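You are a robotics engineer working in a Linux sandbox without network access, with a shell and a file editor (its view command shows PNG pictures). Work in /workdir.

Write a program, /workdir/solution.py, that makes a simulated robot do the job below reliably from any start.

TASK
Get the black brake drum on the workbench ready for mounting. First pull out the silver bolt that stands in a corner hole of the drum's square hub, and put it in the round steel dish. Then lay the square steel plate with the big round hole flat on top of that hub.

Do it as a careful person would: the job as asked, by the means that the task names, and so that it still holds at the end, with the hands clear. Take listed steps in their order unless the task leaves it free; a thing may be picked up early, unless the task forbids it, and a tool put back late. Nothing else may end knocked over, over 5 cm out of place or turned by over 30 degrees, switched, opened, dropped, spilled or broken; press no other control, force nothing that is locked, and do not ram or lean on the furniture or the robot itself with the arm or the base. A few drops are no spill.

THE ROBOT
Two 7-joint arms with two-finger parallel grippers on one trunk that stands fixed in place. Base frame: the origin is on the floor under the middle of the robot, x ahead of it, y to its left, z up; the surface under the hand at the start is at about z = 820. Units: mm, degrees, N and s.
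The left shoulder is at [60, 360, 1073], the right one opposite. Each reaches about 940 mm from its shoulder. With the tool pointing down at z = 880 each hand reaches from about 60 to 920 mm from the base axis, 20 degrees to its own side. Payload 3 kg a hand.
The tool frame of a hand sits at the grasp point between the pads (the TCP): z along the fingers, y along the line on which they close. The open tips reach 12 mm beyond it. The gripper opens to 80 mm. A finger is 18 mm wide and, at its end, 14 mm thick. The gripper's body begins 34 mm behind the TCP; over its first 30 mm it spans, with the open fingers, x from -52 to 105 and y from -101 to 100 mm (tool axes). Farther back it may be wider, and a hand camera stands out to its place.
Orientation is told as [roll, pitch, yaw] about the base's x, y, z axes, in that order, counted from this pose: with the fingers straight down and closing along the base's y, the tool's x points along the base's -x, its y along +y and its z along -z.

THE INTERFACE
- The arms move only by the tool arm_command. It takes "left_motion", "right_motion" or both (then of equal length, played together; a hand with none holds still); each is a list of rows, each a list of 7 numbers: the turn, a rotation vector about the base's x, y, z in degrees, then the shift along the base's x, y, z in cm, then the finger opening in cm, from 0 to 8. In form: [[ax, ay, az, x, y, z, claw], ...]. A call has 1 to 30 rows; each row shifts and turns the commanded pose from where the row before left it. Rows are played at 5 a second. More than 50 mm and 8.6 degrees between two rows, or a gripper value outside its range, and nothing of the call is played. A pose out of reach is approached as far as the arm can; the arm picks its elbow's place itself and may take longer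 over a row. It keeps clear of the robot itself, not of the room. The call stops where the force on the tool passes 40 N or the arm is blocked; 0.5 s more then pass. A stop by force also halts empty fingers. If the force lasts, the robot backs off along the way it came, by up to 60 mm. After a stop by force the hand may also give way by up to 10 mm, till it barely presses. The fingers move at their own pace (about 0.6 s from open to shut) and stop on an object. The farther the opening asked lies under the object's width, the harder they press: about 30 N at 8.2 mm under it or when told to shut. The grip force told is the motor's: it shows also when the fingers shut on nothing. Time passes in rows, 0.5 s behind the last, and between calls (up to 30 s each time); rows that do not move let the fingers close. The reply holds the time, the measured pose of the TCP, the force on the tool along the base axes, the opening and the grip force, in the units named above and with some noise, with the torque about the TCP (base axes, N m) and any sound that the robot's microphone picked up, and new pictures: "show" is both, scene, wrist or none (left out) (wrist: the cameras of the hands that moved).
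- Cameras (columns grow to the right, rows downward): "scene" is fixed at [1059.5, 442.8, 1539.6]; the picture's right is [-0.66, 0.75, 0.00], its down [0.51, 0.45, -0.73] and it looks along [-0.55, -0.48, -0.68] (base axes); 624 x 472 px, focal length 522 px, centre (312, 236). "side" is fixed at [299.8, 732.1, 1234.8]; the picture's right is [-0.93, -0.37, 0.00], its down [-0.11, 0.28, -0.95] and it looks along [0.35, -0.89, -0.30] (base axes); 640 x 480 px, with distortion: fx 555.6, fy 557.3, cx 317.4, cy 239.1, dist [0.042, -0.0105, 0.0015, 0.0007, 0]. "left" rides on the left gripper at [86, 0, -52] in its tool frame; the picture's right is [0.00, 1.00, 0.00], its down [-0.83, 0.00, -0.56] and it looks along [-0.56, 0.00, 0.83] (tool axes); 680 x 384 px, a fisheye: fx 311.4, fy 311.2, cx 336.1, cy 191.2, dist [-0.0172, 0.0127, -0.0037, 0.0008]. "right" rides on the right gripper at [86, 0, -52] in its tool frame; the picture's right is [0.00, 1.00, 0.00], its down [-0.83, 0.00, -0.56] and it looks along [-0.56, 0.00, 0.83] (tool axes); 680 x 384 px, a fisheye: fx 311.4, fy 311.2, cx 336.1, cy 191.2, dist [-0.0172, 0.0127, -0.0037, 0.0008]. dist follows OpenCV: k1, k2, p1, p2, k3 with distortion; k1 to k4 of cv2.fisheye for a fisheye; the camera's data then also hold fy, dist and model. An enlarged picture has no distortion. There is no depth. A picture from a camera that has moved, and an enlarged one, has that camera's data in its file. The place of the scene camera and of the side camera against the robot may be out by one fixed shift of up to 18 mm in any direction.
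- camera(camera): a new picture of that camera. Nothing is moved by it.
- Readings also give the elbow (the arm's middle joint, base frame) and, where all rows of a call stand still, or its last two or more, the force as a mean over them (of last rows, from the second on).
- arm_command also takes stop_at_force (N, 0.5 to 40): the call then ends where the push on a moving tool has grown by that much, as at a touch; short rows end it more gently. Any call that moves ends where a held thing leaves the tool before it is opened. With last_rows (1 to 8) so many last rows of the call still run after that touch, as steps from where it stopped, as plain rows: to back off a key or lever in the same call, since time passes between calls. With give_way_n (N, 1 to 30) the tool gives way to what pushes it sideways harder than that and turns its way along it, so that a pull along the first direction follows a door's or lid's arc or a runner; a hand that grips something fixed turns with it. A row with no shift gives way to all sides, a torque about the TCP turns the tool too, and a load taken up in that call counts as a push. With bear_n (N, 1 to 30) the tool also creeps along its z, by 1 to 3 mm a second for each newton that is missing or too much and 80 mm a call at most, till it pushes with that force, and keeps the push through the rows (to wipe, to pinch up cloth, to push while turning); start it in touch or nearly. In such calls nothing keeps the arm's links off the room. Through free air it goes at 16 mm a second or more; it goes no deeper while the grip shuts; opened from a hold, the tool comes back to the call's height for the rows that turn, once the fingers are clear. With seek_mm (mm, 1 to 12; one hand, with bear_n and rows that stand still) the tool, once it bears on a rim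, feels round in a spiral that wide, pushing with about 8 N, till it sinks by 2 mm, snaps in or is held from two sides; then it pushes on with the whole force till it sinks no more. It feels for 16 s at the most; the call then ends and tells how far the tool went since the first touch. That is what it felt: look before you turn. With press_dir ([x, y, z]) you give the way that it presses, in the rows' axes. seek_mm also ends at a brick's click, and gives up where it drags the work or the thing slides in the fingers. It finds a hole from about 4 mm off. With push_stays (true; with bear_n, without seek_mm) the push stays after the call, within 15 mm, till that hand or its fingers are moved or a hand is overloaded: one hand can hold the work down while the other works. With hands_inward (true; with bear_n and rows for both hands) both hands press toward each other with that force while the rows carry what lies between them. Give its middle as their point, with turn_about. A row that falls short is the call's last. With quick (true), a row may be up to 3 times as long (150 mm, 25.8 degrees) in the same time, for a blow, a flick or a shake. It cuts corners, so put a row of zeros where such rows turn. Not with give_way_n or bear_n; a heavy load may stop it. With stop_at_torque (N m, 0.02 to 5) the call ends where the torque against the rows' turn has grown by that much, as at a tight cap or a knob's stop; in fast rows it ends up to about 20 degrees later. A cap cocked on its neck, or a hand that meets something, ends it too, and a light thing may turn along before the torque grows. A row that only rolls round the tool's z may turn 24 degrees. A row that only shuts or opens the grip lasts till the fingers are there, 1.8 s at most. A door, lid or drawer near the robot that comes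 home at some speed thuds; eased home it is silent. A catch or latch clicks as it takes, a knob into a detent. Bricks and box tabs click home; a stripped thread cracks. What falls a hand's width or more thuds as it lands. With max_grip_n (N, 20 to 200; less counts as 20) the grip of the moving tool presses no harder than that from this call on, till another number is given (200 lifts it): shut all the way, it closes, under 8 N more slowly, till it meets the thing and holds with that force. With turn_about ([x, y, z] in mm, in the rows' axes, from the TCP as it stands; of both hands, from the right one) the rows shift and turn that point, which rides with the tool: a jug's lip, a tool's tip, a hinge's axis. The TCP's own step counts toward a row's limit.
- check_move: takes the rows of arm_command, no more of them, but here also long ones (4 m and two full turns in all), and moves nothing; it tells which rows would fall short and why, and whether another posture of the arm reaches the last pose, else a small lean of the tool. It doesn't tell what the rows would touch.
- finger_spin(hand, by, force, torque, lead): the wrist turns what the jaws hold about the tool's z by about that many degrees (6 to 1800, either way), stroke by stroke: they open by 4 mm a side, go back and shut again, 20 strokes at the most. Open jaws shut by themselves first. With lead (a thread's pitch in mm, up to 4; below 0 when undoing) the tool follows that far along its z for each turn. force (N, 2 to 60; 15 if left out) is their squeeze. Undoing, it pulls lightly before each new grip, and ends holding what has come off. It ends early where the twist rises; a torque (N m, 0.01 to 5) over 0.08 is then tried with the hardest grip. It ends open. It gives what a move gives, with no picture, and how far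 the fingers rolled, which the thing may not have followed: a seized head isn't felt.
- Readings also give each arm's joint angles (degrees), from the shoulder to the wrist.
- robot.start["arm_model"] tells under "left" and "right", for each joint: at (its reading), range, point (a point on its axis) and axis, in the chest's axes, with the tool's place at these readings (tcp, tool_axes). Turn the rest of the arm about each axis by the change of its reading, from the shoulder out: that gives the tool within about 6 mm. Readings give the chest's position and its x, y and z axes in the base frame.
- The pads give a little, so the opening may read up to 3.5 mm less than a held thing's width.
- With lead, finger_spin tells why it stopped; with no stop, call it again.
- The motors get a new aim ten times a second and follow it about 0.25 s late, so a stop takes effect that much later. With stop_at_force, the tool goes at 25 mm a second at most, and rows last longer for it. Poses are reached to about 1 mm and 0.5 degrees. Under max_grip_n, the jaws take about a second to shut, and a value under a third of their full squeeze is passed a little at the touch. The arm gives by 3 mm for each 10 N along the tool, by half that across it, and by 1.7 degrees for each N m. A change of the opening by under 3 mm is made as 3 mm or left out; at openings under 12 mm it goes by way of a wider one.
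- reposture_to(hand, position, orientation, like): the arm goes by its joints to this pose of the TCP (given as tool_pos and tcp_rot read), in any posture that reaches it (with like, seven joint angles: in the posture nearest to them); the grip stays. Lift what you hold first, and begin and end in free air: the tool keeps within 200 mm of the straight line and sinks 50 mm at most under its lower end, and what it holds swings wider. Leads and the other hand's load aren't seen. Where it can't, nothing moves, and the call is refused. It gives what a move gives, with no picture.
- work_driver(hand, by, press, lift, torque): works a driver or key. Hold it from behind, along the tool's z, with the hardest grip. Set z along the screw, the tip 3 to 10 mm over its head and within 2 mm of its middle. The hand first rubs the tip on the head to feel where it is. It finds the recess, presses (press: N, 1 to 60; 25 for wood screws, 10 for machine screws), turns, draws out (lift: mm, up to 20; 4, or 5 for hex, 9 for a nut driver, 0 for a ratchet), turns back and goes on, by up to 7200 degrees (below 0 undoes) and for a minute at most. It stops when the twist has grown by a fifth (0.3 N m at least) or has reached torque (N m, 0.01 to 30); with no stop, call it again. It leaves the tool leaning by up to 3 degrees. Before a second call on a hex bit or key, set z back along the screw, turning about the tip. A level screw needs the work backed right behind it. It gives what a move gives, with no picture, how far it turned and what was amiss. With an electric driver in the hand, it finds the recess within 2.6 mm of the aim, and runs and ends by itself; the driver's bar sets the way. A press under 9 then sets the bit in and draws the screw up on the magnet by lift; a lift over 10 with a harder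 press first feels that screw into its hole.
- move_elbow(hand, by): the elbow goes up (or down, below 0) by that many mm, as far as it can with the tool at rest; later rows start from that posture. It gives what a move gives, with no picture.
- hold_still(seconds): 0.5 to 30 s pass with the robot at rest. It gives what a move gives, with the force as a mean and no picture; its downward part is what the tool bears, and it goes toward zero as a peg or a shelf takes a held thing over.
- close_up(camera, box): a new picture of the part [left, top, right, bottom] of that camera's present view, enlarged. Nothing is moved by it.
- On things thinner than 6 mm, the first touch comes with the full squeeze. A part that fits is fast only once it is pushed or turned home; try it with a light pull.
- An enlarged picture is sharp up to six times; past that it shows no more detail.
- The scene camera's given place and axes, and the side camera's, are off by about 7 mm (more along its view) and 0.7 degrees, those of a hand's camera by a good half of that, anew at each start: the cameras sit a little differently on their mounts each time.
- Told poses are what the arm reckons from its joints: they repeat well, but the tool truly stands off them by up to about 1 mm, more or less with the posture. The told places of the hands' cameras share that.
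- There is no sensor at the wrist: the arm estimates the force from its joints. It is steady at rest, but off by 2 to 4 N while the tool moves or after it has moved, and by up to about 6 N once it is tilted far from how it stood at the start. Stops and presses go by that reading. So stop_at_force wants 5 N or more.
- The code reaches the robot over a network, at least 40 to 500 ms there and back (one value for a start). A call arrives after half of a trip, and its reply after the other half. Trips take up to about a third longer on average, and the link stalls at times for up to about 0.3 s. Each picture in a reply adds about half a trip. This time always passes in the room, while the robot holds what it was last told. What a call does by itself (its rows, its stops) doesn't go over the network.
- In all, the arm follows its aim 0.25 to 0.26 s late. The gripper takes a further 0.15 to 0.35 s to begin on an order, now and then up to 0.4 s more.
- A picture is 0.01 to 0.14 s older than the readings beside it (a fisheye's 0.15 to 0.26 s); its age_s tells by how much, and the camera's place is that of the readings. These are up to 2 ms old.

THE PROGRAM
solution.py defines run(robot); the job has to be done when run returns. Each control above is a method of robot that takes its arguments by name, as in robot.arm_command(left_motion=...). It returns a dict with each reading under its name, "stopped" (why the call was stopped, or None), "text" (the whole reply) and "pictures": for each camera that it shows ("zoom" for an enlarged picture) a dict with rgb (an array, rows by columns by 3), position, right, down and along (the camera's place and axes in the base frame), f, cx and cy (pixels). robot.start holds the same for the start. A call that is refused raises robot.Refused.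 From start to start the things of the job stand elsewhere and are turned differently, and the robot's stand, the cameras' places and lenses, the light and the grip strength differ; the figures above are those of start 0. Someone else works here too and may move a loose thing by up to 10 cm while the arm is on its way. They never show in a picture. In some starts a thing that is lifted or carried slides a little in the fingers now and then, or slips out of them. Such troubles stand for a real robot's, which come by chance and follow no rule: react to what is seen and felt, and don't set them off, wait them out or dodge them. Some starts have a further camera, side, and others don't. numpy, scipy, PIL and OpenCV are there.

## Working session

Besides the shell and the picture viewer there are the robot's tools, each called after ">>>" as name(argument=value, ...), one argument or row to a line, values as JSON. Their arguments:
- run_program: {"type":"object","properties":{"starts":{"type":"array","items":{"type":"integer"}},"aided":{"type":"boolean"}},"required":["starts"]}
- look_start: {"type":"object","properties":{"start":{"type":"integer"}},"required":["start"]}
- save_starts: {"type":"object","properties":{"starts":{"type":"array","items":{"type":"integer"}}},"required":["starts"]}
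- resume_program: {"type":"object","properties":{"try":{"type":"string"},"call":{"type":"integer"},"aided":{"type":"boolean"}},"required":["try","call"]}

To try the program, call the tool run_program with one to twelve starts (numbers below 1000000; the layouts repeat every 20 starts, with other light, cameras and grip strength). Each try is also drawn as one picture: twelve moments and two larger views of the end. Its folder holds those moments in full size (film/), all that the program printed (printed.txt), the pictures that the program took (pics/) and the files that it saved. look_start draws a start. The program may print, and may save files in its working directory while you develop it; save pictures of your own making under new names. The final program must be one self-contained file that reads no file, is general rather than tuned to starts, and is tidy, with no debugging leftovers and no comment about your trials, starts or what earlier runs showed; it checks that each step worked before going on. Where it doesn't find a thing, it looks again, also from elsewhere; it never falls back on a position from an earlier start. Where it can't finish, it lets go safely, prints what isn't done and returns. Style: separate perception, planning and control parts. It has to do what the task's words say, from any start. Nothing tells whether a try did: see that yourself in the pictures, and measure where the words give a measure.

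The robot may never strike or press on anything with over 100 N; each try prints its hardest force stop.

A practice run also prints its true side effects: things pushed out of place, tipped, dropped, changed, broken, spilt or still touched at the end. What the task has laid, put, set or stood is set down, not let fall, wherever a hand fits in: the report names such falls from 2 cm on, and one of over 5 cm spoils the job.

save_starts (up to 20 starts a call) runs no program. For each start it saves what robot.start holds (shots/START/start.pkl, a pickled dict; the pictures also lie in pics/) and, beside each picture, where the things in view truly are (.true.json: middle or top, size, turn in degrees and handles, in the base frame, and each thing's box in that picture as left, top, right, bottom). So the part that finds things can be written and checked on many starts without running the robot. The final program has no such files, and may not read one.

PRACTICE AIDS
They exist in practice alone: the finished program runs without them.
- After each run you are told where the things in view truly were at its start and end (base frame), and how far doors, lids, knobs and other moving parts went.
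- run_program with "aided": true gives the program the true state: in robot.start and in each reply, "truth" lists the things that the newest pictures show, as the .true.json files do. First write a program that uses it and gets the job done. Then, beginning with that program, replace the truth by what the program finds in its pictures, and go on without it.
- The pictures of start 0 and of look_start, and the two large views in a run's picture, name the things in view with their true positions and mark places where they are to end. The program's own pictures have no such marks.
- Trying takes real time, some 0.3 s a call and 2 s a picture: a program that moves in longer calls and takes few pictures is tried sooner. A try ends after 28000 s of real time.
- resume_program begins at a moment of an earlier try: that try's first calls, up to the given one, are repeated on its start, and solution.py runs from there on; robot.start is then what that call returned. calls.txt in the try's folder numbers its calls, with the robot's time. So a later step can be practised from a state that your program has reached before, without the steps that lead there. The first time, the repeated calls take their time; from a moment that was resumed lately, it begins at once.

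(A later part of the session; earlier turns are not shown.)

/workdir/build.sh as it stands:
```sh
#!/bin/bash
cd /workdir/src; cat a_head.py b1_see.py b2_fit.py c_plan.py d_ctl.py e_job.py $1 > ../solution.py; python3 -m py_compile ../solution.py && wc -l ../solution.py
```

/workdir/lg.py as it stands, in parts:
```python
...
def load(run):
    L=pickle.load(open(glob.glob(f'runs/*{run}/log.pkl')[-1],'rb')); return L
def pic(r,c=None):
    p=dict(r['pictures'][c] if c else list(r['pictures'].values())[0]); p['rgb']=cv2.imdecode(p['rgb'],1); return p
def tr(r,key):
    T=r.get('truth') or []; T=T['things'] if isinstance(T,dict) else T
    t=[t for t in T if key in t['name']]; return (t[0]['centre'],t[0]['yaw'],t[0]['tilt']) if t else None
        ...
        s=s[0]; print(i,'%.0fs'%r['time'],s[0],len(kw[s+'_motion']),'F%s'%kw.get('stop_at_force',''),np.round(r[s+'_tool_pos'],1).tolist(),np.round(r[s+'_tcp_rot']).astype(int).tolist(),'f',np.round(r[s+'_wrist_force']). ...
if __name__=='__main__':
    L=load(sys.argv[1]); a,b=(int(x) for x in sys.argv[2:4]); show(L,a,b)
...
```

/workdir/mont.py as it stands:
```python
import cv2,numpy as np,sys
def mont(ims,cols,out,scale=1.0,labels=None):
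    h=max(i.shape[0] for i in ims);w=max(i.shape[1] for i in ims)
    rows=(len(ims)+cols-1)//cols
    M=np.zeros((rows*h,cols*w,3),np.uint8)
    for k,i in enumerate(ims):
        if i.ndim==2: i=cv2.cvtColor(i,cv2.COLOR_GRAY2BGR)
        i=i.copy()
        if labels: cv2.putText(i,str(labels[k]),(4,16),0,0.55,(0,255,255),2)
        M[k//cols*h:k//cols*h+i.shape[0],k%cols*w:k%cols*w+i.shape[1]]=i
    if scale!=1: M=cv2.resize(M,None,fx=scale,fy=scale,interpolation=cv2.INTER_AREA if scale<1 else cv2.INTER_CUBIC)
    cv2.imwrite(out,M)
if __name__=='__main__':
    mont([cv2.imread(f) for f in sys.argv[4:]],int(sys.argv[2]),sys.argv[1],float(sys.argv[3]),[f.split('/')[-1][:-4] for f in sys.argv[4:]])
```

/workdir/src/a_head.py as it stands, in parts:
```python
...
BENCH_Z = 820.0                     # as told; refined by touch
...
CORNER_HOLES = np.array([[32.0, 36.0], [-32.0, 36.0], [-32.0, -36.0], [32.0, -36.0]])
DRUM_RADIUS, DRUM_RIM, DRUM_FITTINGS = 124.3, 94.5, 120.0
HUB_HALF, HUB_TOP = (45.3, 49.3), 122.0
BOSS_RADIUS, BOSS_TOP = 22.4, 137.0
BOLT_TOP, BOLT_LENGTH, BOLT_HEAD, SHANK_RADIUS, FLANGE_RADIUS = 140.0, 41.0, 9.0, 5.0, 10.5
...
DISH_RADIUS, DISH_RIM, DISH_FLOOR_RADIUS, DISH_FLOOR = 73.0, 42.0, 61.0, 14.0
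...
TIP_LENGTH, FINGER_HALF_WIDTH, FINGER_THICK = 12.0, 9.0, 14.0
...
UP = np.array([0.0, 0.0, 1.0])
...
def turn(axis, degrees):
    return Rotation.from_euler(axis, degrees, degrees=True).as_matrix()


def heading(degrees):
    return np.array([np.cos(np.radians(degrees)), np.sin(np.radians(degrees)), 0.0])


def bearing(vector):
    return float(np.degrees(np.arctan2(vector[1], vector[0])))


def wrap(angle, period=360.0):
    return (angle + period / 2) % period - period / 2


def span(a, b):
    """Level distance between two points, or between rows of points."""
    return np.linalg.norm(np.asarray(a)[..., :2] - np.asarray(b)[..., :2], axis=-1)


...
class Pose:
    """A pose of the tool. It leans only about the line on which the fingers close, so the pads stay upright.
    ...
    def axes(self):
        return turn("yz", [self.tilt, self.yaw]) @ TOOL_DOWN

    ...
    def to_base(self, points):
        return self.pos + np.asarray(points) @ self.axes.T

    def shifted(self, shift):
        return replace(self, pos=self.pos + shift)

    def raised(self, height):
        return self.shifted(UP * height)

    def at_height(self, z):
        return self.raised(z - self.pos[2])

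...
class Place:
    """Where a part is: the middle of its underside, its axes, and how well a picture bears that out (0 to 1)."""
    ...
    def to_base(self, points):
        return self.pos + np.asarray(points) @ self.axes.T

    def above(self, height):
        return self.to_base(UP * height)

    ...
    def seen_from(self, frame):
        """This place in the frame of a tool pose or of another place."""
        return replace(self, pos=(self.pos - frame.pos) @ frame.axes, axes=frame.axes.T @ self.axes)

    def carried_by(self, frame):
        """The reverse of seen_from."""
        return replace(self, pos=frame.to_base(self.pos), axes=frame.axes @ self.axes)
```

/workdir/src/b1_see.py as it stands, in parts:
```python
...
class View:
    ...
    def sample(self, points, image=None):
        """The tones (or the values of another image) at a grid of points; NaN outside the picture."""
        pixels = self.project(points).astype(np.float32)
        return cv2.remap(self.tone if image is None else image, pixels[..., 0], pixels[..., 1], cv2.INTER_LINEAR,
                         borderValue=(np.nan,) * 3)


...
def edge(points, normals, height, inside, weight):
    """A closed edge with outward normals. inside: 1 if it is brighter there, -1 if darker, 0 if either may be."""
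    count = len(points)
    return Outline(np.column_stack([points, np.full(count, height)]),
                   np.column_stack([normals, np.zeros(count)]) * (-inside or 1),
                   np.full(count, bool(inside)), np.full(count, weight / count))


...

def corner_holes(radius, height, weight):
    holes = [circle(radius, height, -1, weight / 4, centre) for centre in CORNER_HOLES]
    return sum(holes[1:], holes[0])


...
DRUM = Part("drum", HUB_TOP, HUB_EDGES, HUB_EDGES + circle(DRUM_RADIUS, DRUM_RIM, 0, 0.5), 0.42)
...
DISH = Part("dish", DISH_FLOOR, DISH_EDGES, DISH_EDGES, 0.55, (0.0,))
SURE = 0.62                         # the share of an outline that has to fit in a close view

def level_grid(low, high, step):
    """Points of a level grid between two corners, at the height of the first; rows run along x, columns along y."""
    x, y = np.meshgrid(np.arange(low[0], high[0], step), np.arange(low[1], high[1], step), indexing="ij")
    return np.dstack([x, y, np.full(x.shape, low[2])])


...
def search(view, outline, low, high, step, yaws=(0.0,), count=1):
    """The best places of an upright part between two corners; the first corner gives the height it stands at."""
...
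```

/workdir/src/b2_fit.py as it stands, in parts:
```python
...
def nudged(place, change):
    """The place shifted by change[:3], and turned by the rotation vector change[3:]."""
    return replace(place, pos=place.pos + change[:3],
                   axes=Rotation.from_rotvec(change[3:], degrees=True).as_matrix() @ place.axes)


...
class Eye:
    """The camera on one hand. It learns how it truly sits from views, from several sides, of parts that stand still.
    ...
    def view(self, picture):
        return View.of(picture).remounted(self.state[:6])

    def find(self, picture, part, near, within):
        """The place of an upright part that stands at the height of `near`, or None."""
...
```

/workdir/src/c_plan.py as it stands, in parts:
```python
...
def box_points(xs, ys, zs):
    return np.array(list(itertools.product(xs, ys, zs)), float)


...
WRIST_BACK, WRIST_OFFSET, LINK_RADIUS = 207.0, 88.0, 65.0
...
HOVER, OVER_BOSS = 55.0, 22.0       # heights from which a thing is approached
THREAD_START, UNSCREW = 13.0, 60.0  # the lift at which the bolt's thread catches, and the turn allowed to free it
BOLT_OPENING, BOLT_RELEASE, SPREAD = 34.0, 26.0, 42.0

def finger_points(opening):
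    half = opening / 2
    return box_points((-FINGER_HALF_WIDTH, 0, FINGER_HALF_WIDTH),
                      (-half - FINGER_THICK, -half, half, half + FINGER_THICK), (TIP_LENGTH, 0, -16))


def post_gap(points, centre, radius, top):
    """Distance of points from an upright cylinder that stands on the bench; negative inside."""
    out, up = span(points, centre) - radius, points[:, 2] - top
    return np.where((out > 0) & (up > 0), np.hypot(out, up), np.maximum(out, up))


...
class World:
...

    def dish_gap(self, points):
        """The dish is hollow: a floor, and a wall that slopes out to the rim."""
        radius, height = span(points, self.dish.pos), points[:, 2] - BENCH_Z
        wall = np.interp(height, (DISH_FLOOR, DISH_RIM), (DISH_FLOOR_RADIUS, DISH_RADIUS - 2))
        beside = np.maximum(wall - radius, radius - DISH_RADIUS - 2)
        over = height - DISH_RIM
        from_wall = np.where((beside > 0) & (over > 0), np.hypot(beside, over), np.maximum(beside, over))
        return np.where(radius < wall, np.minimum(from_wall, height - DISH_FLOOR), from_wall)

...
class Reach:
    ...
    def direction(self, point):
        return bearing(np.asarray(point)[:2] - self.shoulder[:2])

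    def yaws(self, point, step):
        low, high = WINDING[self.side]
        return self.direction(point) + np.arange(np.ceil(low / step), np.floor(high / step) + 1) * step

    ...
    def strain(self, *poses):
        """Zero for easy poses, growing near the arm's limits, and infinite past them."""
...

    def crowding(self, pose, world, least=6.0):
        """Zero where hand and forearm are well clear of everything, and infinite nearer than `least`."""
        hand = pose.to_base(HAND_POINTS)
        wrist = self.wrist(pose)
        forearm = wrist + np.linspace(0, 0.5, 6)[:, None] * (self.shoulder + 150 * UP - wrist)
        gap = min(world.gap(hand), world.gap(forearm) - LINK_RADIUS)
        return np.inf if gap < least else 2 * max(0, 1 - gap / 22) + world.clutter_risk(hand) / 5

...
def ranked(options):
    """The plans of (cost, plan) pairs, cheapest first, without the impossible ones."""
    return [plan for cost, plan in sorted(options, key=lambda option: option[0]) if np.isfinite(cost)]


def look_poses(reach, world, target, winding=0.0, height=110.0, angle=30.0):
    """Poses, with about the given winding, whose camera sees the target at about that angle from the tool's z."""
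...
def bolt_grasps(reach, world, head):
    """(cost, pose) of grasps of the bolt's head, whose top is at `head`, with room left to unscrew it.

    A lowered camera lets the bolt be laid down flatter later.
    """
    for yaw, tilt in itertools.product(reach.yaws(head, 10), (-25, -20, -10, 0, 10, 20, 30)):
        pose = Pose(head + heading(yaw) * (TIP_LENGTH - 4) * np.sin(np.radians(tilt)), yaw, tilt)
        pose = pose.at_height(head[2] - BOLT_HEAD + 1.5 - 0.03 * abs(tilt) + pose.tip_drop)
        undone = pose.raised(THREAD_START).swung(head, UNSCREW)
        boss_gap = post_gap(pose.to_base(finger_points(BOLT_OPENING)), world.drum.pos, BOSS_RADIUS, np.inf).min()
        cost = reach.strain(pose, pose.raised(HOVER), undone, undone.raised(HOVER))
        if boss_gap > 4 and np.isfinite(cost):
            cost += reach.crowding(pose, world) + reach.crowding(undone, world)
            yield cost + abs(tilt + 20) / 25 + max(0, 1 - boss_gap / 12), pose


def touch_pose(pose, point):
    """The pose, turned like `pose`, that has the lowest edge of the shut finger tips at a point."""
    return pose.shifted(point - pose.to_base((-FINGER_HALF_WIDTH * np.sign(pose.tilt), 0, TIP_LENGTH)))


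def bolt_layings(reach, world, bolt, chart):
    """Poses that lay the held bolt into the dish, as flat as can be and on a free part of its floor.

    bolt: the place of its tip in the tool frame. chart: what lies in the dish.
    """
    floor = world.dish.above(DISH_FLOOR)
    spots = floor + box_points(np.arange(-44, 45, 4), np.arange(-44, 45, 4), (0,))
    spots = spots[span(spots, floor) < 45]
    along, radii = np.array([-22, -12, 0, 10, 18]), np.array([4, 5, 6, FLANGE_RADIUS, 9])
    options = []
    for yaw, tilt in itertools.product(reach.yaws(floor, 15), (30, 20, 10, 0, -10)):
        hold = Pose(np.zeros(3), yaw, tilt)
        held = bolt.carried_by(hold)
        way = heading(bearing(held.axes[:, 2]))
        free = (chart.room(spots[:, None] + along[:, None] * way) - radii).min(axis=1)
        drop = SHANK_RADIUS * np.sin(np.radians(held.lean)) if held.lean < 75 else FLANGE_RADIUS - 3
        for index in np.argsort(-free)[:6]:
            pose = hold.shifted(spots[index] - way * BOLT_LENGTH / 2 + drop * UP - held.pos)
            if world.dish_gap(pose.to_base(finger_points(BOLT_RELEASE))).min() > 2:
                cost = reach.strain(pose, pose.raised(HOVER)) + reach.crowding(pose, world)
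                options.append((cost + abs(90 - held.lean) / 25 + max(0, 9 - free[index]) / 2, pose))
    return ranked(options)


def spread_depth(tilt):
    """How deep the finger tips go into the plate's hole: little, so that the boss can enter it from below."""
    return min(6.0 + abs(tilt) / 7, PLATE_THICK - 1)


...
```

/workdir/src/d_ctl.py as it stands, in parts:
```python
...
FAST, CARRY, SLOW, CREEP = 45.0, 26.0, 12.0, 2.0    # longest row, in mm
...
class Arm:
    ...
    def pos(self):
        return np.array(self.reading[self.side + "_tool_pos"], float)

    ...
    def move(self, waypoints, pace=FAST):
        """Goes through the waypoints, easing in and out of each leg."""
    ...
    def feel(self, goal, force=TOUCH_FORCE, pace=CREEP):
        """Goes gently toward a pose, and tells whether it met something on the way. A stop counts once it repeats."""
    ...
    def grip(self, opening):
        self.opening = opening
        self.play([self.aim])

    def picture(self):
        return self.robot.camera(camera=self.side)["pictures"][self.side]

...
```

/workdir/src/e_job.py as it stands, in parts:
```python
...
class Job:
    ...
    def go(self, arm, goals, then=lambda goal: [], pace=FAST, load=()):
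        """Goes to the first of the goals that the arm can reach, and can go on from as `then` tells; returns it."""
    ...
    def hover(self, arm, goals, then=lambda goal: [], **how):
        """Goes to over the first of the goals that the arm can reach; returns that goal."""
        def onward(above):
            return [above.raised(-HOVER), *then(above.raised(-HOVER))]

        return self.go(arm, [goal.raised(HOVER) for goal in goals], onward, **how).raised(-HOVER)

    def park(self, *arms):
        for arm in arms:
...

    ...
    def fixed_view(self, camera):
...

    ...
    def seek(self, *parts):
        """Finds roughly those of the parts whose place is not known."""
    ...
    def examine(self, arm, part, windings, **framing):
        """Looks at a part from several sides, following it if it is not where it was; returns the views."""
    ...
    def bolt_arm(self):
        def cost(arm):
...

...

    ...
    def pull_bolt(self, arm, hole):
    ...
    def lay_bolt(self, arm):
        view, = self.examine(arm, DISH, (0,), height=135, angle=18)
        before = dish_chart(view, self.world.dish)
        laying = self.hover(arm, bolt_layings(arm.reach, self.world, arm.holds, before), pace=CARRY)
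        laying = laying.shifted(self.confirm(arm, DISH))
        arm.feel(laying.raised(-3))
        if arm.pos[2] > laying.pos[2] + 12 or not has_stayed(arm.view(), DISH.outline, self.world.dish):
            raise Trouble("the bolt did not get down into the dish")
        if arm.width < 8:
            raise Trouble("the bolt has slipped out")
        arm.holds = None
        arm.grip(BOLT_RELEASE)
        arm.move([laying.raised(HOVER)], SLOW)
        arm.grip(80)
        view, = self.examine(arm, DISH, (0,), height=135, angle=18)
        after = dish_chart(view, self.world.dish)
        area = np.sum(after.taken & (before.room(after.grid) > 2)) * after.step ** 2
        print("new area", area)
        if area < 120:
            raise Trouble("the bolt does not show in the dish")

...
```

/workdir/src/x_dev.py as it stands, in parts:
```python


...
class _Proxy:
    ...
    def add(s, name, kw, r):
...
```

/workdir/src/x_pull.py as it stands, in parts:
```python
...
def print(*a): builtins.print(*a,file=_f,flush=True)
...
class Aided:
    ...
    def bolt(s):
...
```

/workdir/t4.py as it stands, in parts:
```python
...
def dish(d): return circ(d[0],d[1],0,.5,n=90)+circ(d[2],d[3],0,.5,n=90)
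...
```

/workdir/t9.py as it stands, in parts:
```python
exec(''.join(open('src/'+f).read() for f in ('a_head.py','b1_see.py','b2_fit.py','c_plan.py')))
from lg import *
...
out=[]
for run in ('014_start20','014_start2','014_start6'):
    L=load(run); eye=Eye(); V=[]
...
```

View /workdir/v/m.png

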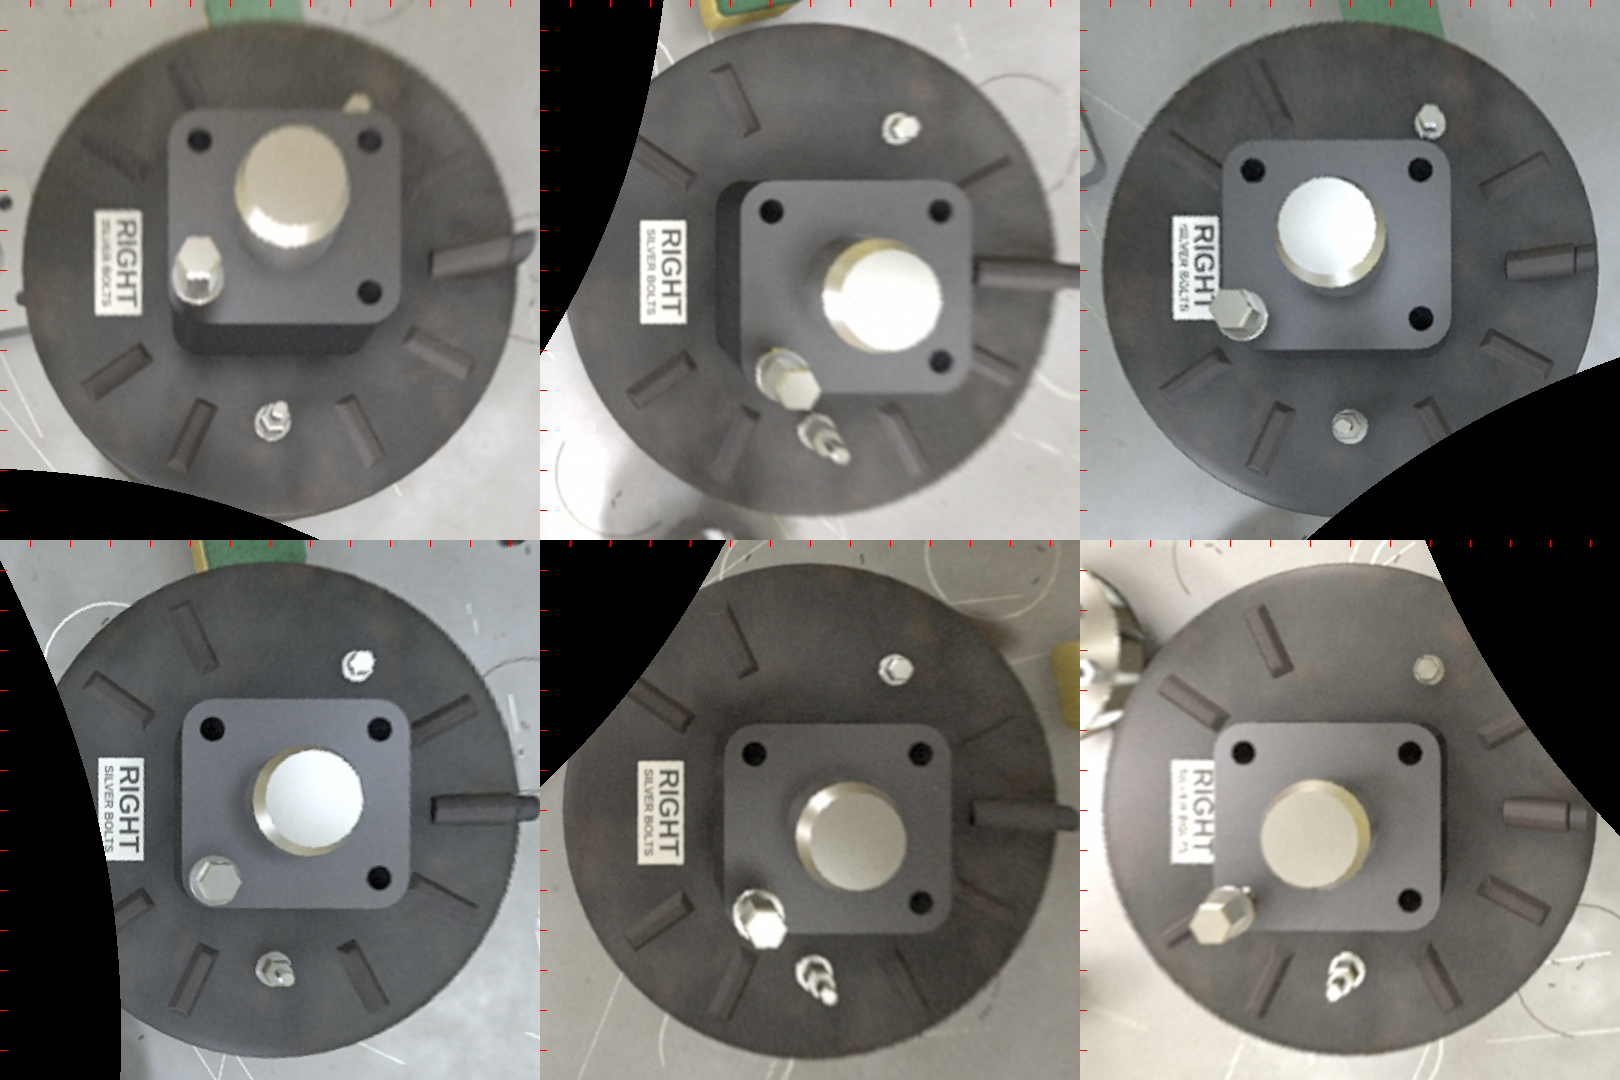

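```bash
cd /workdir && python3 - <<'E'
from lg import *
for run,i in(('014_start13',42),('014_start18',42)):
    L=load(run); T=L[i][2]['truth']; T=T['things'] if isinstance(T,dict) else T
    print([t for t in T if 'silver' in t['name']])
print([t for t in T if 'drum' in t['name'] or 'dish' in t['name']])
E
python3 lg.py 014_start10 58 70 | cut -c1-190; python3 lg.py 014_start10 104 112 | cut -c1-190;  python3 lg.py 014_start7 52 66 | cut -c1-190
```

```text
[{'name': 'silver flange bolt', 'centre': [606.0, -245.0, 828.0], 'size': [21.0, 21.0, 41.0], 'yaw': 98.0, 'tilt': 79, 'foot_top_z': [810.0, 846.0]}]
[{'name': 'silver flange bolt', 'centre': [678.0, -114.0, 828.0], 'size': [21.0, 21.0, 41.0], 'yaw': 151.0, 'tilt': 79, 'foot_top_z': [814.0, 843.0]}]
[{'name': 'steel parts dish', 'centre': [489.0, 60.0, 841.0], 'size': [150.0, 146.0, 42.0], 'yaw': 29.0, 'tilt': 0, 'foot_top_z': [820.0, 862.0]}, {'name': 'right brake drum', 'centre': [830.0, -236.0, 888.0], 'size': [249.0, 249.0, 137.0], 'yaw': 163.0, 'tilt': 0, 'foot_top_z': [820.0, 957.0]}]
58 check ok
59 92s l 4 F [320.2, 654.0, 910.2] [0, 0, 38] f [1, 0, 1] w 0.0 
60 93s l 1 F [319.7, 654.7, 890.6] [0, 0, 38] f [0, -1, 1] w 0.0 
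61 CAM left silver=([341,79,842],-102,79) plate=([323,634,825],60,0) drum=([422,394,888],79,0)
62 95s l 4 F [319.0, 654.8, 860.1] [0, 0, 38] f [1, -2, 2] w 0.0 
63 99s l 19 F6.0 [319.2, 654.6, 832.7] [0, 0, 38] f [2, -1, 0] w 0.0 stopped in row 17 (left hand): the force on the tool changed by as much as was asked; the commanded pose now l
64 100s l 5 F6.0 [319.2, 654.6, 832.7] [0, 0, 38] f [2, 0, 1] w 0.0 stopped in row 2 (left hand): the force on the tool changed by as much as was asked; the commanded pose now li
65 CAM left silver=([341,79,842],-102,79) plate=([327,575,825],61,0) drum=([422,394,888],79,0)
66 102s l 7 F [319.3, 654.6, 887.2] [0, 0, 38] f [1, -1, -1] w 0.0 
67 check ok
68 103s l 1 F [319.5, 654.7, 907.6] [0, 0, 38] f [1, 0, 0] w 0.0 
69 106s l 12 F [341.0, 491.6, 1222.7] [0, 0, 25] f [1, -1, 0] w 0.0 
104 155s l 1 F [422.6, 395.1, 979.1] [0, 0, -68] f [1, -1, -6] w 28.8 
105 157s l 10 F8.0 [422.7, 395.6, 969.5] [0, 0, -68] f [1, -1, 1] w 28.8 stopped in row 9 (left hand): the force on the tool changed by as much as was asked; the commanded pose now li
106 158s l 4 F8.0 [422.7, 395.6, 969.5] [0, 0, -68] f [1, 0, 2] w 29.0 stopped in row 3 (left hand): the force on the tool changed by as much as was asked; the commanded pose now li
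107 CAM left silver=([341,79,842],-102,79) plate=([422,394,958],78,1) drum=([422,394,888],79,0)
108 159s l 1 F [422.6, 395.6, 969.5] [0, 0, -68] f [2, -1, -1] w 29.0 
109 161s l 1 F [422.8, 395.7, 970.8] [0, 0, -68] f [0, 0, 1] w 18.9 
110 163s l 7 F [422.3, 395.5, 1025.9] [0, 0, -68] f [1, -1, 0] w 18.9 
111 164s l 1 F [422.4, 395.5, 1025.9] [0, 0, -68] f [1, -1, 0] w 80.0 
52 CAM right silver=([433,-143,842],22,79) plate=([632,107,825],38,0) drum=([770,-170,888],135,0)
53 check ok
54 95s r 21 F [769.4, -170.4, 1052.5] [0, 0, -40] f [-1, 1, 1] w 79.6 
55 CAM right silver=([433,-143,842],22,79) plate=([632,107,825],38,0) drum=([770,-170,888],135,0)
56 check ok
57 99s r 15 F [645.7, 97.1, 940.6] [0, 0, 38] f [0, 1, 0] w 79.6 
58 CAM right silver=([433,-143,842],22,79) plate=([632,107,825],38,0) drum=([770,-170,888],135,0)
59 102s r 1 F [645.8, 96.8, 940.3] [0, 0, 38] f [0, 1, 0] w 0.0 
60 check ok
61 107s r 18 F [631.6, 108.1, 911.3] [0, 0, 129] f [0, 1, 1] w 0.0 
62 108s r 1 F [631.3, 108.0, 892.4] [0, 0, 129] f [0, 1, 0] w 0.0 
63 CAM right silver=([433,-143,842],22,79) plate=([678,151,825],37,0) drum=([770,-170,888],135,0)
64 110s r 7 F [631.4, 107.8, 946.1] [0, 0, 129] f [0, 2, 1] w 0.0 
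65 check ok
```

```bash
cd /workdir && cat > t10.py <<'E'
exec(''.join(open('src/'+f).read() for f in ('a_head.py','b1_see.py','b2_fit.py','c_plan.py')))
from lg import *
from mont import mont
def eye_of(L,upto=17):
    eye=Eye()
    for i,(n,kw,r) in enumerate(L[:upto+6]):
        if n=='camera' and kw['camera']!='scene' and tr(r,'silver') and tr(r,'silver')[2]<3:
            c,yaw,_=tr(r,'drum'); d=eye.find(pic(r),DRUM,np.array([*c[:2],820.]),30)
    return eye
def ortho(v,c,half=35,step=0.2):
    g=level_grid(np.subtract(c,(half,half,0)),np.add(c,(half,half,0)),step)
    im=np.nan_to_num(v.sample(g,v.picture['rgb'].astype(np.float32))).astype(np.uint8)[...,::-1].copy()
    for k in range(0,2*half+1,5):
        p=int(k/step); cv2.line(im,(p,0),(p,5),(0,0,255)); cv2.line(im,(0,p),(5,p),(0,0,255))
    return im
if __name__=='__main__':
  out=[]
  for run,I in (('014_start18',(33,36,39)),('014_start13',(33,36,39)),('014_start2',(43,)),('014_start6',(44,)),('014_start11',(45,)),('014_start12',(43,))):
    L=load(run); eye=eye_of(L)
    for i in I:
        r=L[i][2]; out.append(ortho(eye.view(pic(r)),np.array(tr(r,'silver')[0])))
  mont(out,5,'v/m.png',1.0)
E
python3 t10.py
```

```text
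(no output)
```

View /workdir/v/m.png

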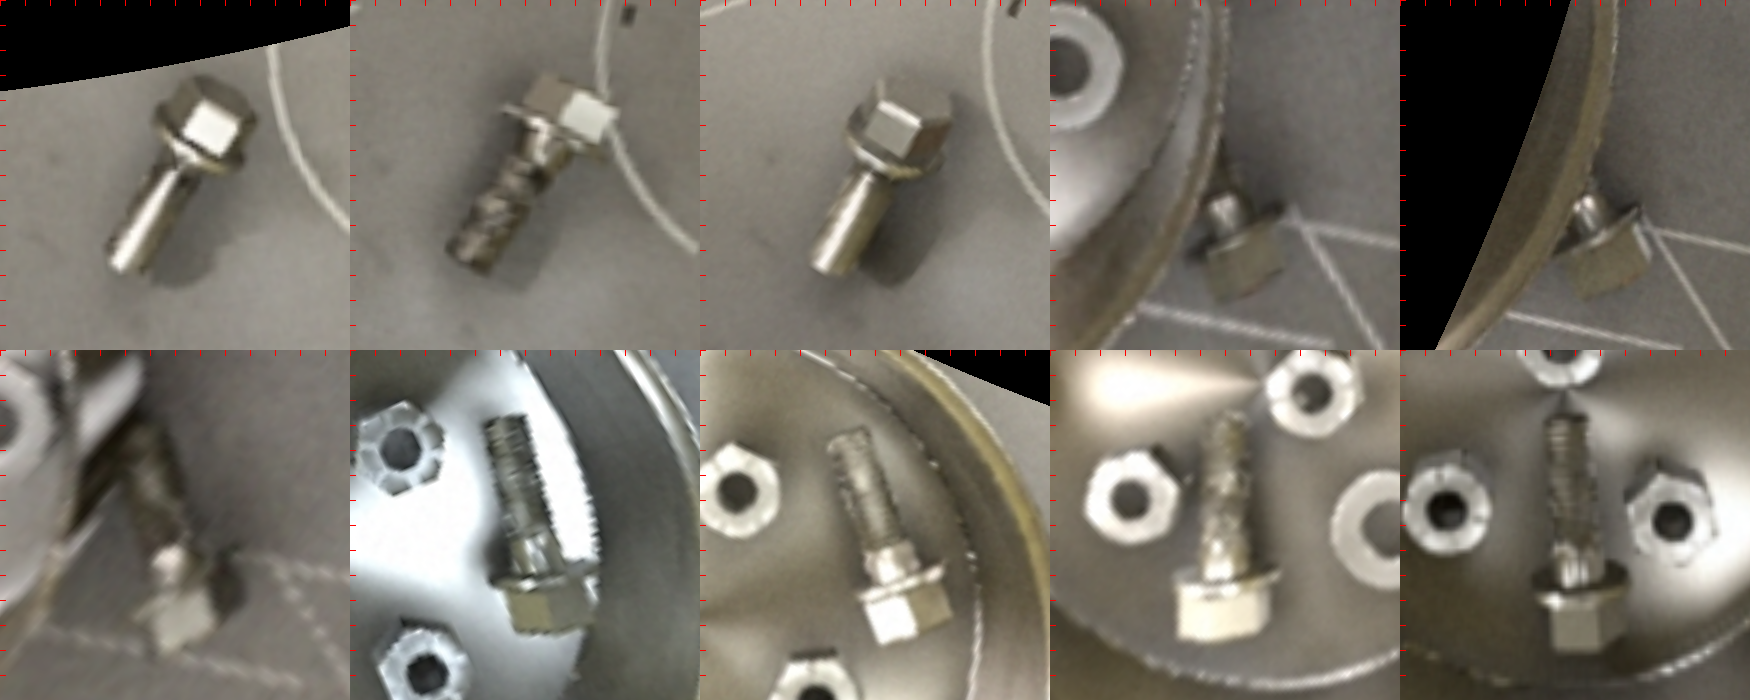

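```bash
cd /workdir && cat > ed.py <<'E'
def sub(f,a,b):
    s=open('/workdir/src/'+f).read(); assert s.count(a)==1,(f,a,s.count(a)); open('/workdir/src/'+f,'w').write(s.replace(a,b))
def between(f,a,b,new):
    """replace from the start of marker a up to (not including) marker b"""
    s=open('/workdir/src/'+f).read(); assert s.count(a)==1,(f,a,s.count(a)); i=s.index(a); j=s.index(b,i+1) if b else len(s)
    open('/workdir/src/'+f,'w').write(s[:i]+new+s[j:])
E
python3 - <<'E'
from ed import *
sub('b1_see.py','''def corner_holes(''','''def strokes(height, *lines):
    """Straight edges and their mirror images about the x axis. Each line: its two ends and its weight."""
    edges = []
    for (a, b, weight), mirror in itertools.product(lines, ((1, 1), (1, -1))):
        points = np.linspace(a, b, int(span(a, b)) + 2) * mirror
        way = (points[-1] - points[0]) / span(a, b)
        edges.append(edge(points, np.tile((way[1], -way[0]), (len(points), 1)), height, 0, weight / 2))
    return sum(edges[1:], edges[0])


def corner_holes(''')
sub('b1_see.py','''SURE = 0.62''','''BOLT_EDGES = strokes(8.0, ((-19, 4.7), (7.5, 4.9), 0.45), ((-20.3, 0.5), (-20.3, 3.5), 0.1),
                     ((9.5, 6), (9.5, 10), 0.15), ((13, 8.2), (19.5, 8.2), 0.15), ((20.3, 0.5), (20.3, 7), 0.15))
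SURE = 0.62''')
between('c_plan.py','def post_gap(','    def dish_gap','''def block_gap(points, block):
    """Distance of points from an upright block with rounded corners; negative inside.

    block: x and y of its middle, half length and half width of its core, the radius round that, and its height.
    """
    beyond = abs(points[:, :2] - block[:2]) - block[2:4]
    out = np.linalg.norm(np.maximum(beyond, 0), axis=1) + np.minimum(beyond.max(axis=1), 0) - block[4]
    up = points[:, 2] - block[5]
    return np.where((out > 0) & (up > 0), np.hypot(out, up), np.maximum(out, up))


BOSS = (0, 0, 0, 0, BOSS_RADIUS, BOSS_TOP)
HUB = (0, 0, HUB_HALF[0] - 14, HUB_HALF[1] - 14, 14, HUB_TOP)
DRUM_BODY = (0, 0, 0, 0, DRUM_RADIUS, DRUM_RIM)
FITTINGS = ((78, 0, 0, 0, 9, DRUM_FITTINGS), (-70, 42, 0, 0, 8, DRUM_RIM + 11), (0, 102, 0, 16, 8, DRUM_FITTINGS))
DRUM_IN_DETAIL = (BOSS, HUB, DRUM_BODY, *FITTINGS)
DRUM_IN_BULK = (BOSS, HUB, (0, 0, 0, 0, DRUM_RADIUS, DRUM_RIM + 5), (0, 0, 0, 0, DRUM_RADIUS - 8, DRUM_FITTINGS))


@dataclass
class World:
    """What is known of the things on the bench."""
    drum: Place = None
    dish: Place = None
    plate: Place = None
    bench: Chart = None

    def gaps(self, points, floor=0.0, drum_shape=DRUM_IN_BULK):
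        """Distance of each point from the drum, the dish, and a level that high over the bench."""
        gaps = [points[:, 2] - BENCH_Z - floor]
        if self.drum is not None:
            gaps += [block_gap(self.drum.to_own(points), block) for block in drum_shape]
        if self.dish is not None:
            gaps.append(self.dish_gap(points))
        return np.min(gaps, axis=0)

    def gap(self, points, *options):
        return float(self.gaps(points, *options).min())

''')
sub('a_head.py','''    def above(self, height):''','''    def to_own(self, points):
        return (np.asarray(points) - self.pos) @ self.axes

    def above(self, height):''')
sub('c_plan.py',"boss_gap = post_gap(pose.to_base(finger_points(BOLT_OPENING)), world.drum.pos, BOSS_RADIUS, np.inf).min()",
 "boss_gap = span(pose.to_base(finger_points(BOLT_OPENING)), world.drum.pos).min() - BOSS_RADIUS")
sub('c_plan.py','''    def crowding(self, pose, world, least=6.0):''','''    def crowding(self, pose, world, least=6.0, drum_shape=DRUM_IN_BULK):''')
sub('c_plan.py',"gap = min(world.gap(hand), world.gap(forearm) - LINK_RADIUS)","gap = min(world.gap(hand, 0, drum_shape), world.gap(forearm) - LINK_RADIUS)")
sub('c_plan.py','''def touch_pose(''','''# Ways to grip a lying bolt: where from its middle, the turn of the fingers against its axis, its width there, a cost.
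LYING_GRIPS = (((-4, 0), 0, 10, 0.0), ((-10, 0), 0, 10, 0.3), ((-16, 0), 0, 10, 0.8), ((15, 0), 0, 21, 0.8),
               ((22, 0), 0, 18, 1.2), ((0, 0), 90, 41, 1.0), ((0, 5), 90, 41, 1.4), ((0, -5), 90, 41, 1.4))


def lying_grasps(reach, world, bolt):
    """(cost, (pose, opening)) of grasps of a bolt that lies on its side, with its head toward its x."""
    own_way = reach.direction(bolt.pos)
    for (spot, twist, width, cost), half_turns, tilt in itertools.product(
            LYING_GRIPS, (-1, 0, 1), (0, -12, 12, -22, 22, 35)):
        pose = Pose(bolt.to_base((*spot, 0)), own_way + wrap(bolt.yaw + twist - own_way, 180) + 180 * half_turns, tilt)
        pose = pose.shifted(pose.tip_drop * UP + heading(pose.yaw) * (TIP_LENGTH - 4) * np.sin(np.radians(tilt)))
        cost += abs(tilt) / 20 + reach.strain(pose, pose.raised(HOVER))
        for play, aside in ((10, 0), (4, 0), (7, 4), (7, -4)) if np.isfinite(cost) else ():
            grasp, opening = pose.shifted(aside * pose.axes[:, 1]), width + 2 * play
            fingers = grasp.to_base(finger_points(opening))
            fingers[:, 2] = np.maximum(fingers[:, 2], bolt.pos[2] + 8)
            room = min(world.gap(fingers + lift * UP, 0, DRUM_IN_DETAIL) for lift in (0, 10, 20, 30))
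            if room > 1:
                tight = max(0, 6 - room) / 3 + (10 - play + abs(aside)) / 10
                yield cost + tight + reach.crowding(grasp, world, 2.5, DRUM_IN_DETAIL), (grasp, opening)


def touch_pose(''')
between('c_plan.py','def bolt_layings(','def spread_depth','''def bolt_layings(reach, world, bolt, opening, chart):
    """Poses that lay the held bolt into the dish, as flat as can be and on a free part of its floor.

    bolt: the place of its tip in the tool frame. opening: that of the fingers as they let go. chart: what is in the dish.
    """
    floor = world.dish.above(DISH_FLOOR)
    spots = floor + box_points(np.arange(-44, 45, 4), np.arange(-44, 45, 4), (0,))
    spots = spots[span(spots, floor) < 45]
    along, radii = np.array([-22, -12, 0, 10, 18]), np.array([4, 5, 6, FLANGE_RADIUS, 9])
    options = []
    for yaw, tilt in itertools.product(reach.yaws(floor, 15), (30, 20, 10, 0, -10, -20)):
        hold = Pose(np.zeros(3), yaw, tilt)
        held = bolt.carried_by(hold)
        way, lean = heading(bearing(held.axes[:, 2])), np.radians(held.lean)
        free = (chart.room(spots[:, None] + along[:, None] * way) - radii).min(axis=1)
        height = max(SHANK_RADIUS * np.sin(lean), FLANGE_RADIUS * np.sin(lean) - 30 * np.cos(lean),
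                     held.pos[2] + hold.tip_drop)
        for index in np.argsort(-free)[:6]:
            pose = hold.shifted(spots[index] - way * BOLT_LENGTH / 2 + height * UP - held.pos)
            if world.dish_gap(pose.raised(3).to_base(finger_points(opening))).min() > 2:
                cost = reach.strain(pose, pose.raised(HOVER)) + reach.crowding(pose, world)
                options.append((cost + abs(80 - held.lean) / 25 + max(0, 9 - free[index]) / 2, pose))
    return ranked(options)


''')
sub('c_plan.py',"BOLT_OPENING, BOLT_RELEASE, SPREAD = 34.0, 26.0, 42.0","BOLT_OPENING, SPREAD = 34.0, 42.0")
sub('e_job.py',"bolt_layings(arm.reach, self.world, arm.holds, before)","bolt_layings(arm.reach, self.world, arm.holds, arm.width + 11, before)")
sub('e_job.py',"arm.grip(BOLT_RELEASE)","arm.grip(arm.width + 11)")
E
cat > src/x_drop.py <<'E'


import time as _t
def _truth(job, key):
    T = job.robot.log[-1][2].get('truth') or []; T = T['things'] if isinstance(T, dict) else T
    t = [t for t in T if key in t['name']]; return t[0] if t else None
def _drop_run(self):
    rng = np.random.default_rng(int(abs(self.robot.start['pictures']['scene']['rgb'][::9, ::9].sum())))
    self.seek(DRUM, DISH); arm = self.bolt_arm(); w = self.world
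    self.examine(arm, DISH, (55, -55), height=135, angle=18)
    views = self.examine(arm, DRUM, (55, -55))
    if abs(wrap(_truth(self, 'drum')['yaw'] - w.drum.yaw)) > 90: w.drum = nudged(w.drum, np.array([0, 0, 0, 0, 0, 180]))
    self.pull_bolt(arm, CORNER_HOLES[3]); origin = arm.aim.pos
    way = heading(bearing(w.dish.pos - origin))
    for k in range(5):
        kind = rng.choice(['hub', 'line', 'line', 'dish']) if k else rng.choice(['hub', 'line', 'line'])
        at = {'hub': origin + np.append(rng.normal(0, 3, 2), 0), 'line': origin + way * rng.uniform(50, 190) + np.append(rng.normal(0, 15, 2), 0),
              'dish': w.dish.pos + np.append(rng.normal(0, 15, 2), 0)}[kind]
        z = origin[2] - (0 if k == 0 else 25) - (70 if kind == 'dish' else 0)
        self.go(arm, [Pose(at, arm.aim.yaw if k == 0 else arm.reach.direction(at) + rng.uniform(-70, 70), arm.aim.tilt if k == 0 else 0).at_height(z)], pace=CARRY)
        arm.holds = None; arm.grip(80); arm.move([arm.aim.raised(30)]); print('DROP', kind, at.round()); t = None
        for wd in (0, 90, -90):
            self.go(arm, look_poses(arm.reach, w, np.append(at[:2], BENCH_Z + (100 if span(at, w.drum.pos) < 110 else 10)), wd, 170, 18)); arm.picture(); t = _truth(self, 'silver') or t
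        self.park(arm); self.fixed_view('scene'); t = _truth(self, 'silver') or t
        if t is None: print('unseen'); return
        c = np.array(t['centre']); print('LIES', t['centre'], t['tilt'], 'drum', w.drum.to_own(c)[:2].round(), 'r %.0f dish %.0f' % (span(c, w.drum.pos), span(c, w.dish.pos)))
        V = []
        for wd in (50, -50):
            self.go(arm, look_poses(arm.reach, w, c + np.append(rng.normal(0, 4, 2), 0), wd, 90, 18)); V.append(arm.view())
        if not 60 < t['tilt'] < 120: return
        s = c - 8 * UP
        b = max((search(v, BOLT_EDGES, s - (2.5, 2.5, 0), s + (2.5, 2.5, 0), 0.75, np.arange(0., 360, 6))[0] for v in V), key=lambda p: p.score)
        G = ranked(lying_grasps(arm.reach, w, b))
        if not G: print('no grasp'); return
        g = self.hover(arm, [g for g, _ in G]); o = [o for p, o in G if span(p.pos, g.pos) < .01 and p.yaw == g.yaw and p.tilt == g.tilt][0]
        arm.grip(o); arm.move([g.raised(22)], SLOW); arm.feel(g.raised(-4)); dz = arm.pos[2] - g.pos[2]; arm.play([arm.aim.raised(1.5)]); arm.grip(0); w0 = arm.width
        arm.holds = b; arm.move([arm.aim.raised(HOVER)], SLOW)
        print('  score %.2f grasp at' % b.score, b.to_own(g.pos)[:2].round(), 'tw %.0f tilt %.0f open %.0f dz %.1f w %.1f %.1f' % (wrap(g.yaw - b.yaw, 180), g.tilt, o, dz, w0, arm.width))
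        if arm.width < 5: return
    b = Place(b.to_base((-20.5, 0, 5)), b.axes @ turn('y', 79)); arm.holds = b.seen_from(g); self.lay_bolt(arm)
Job.run = _drop_run
E
./build.sh "x_drop.py x_dev.py"
```

```text
1440 ../solution.py
```

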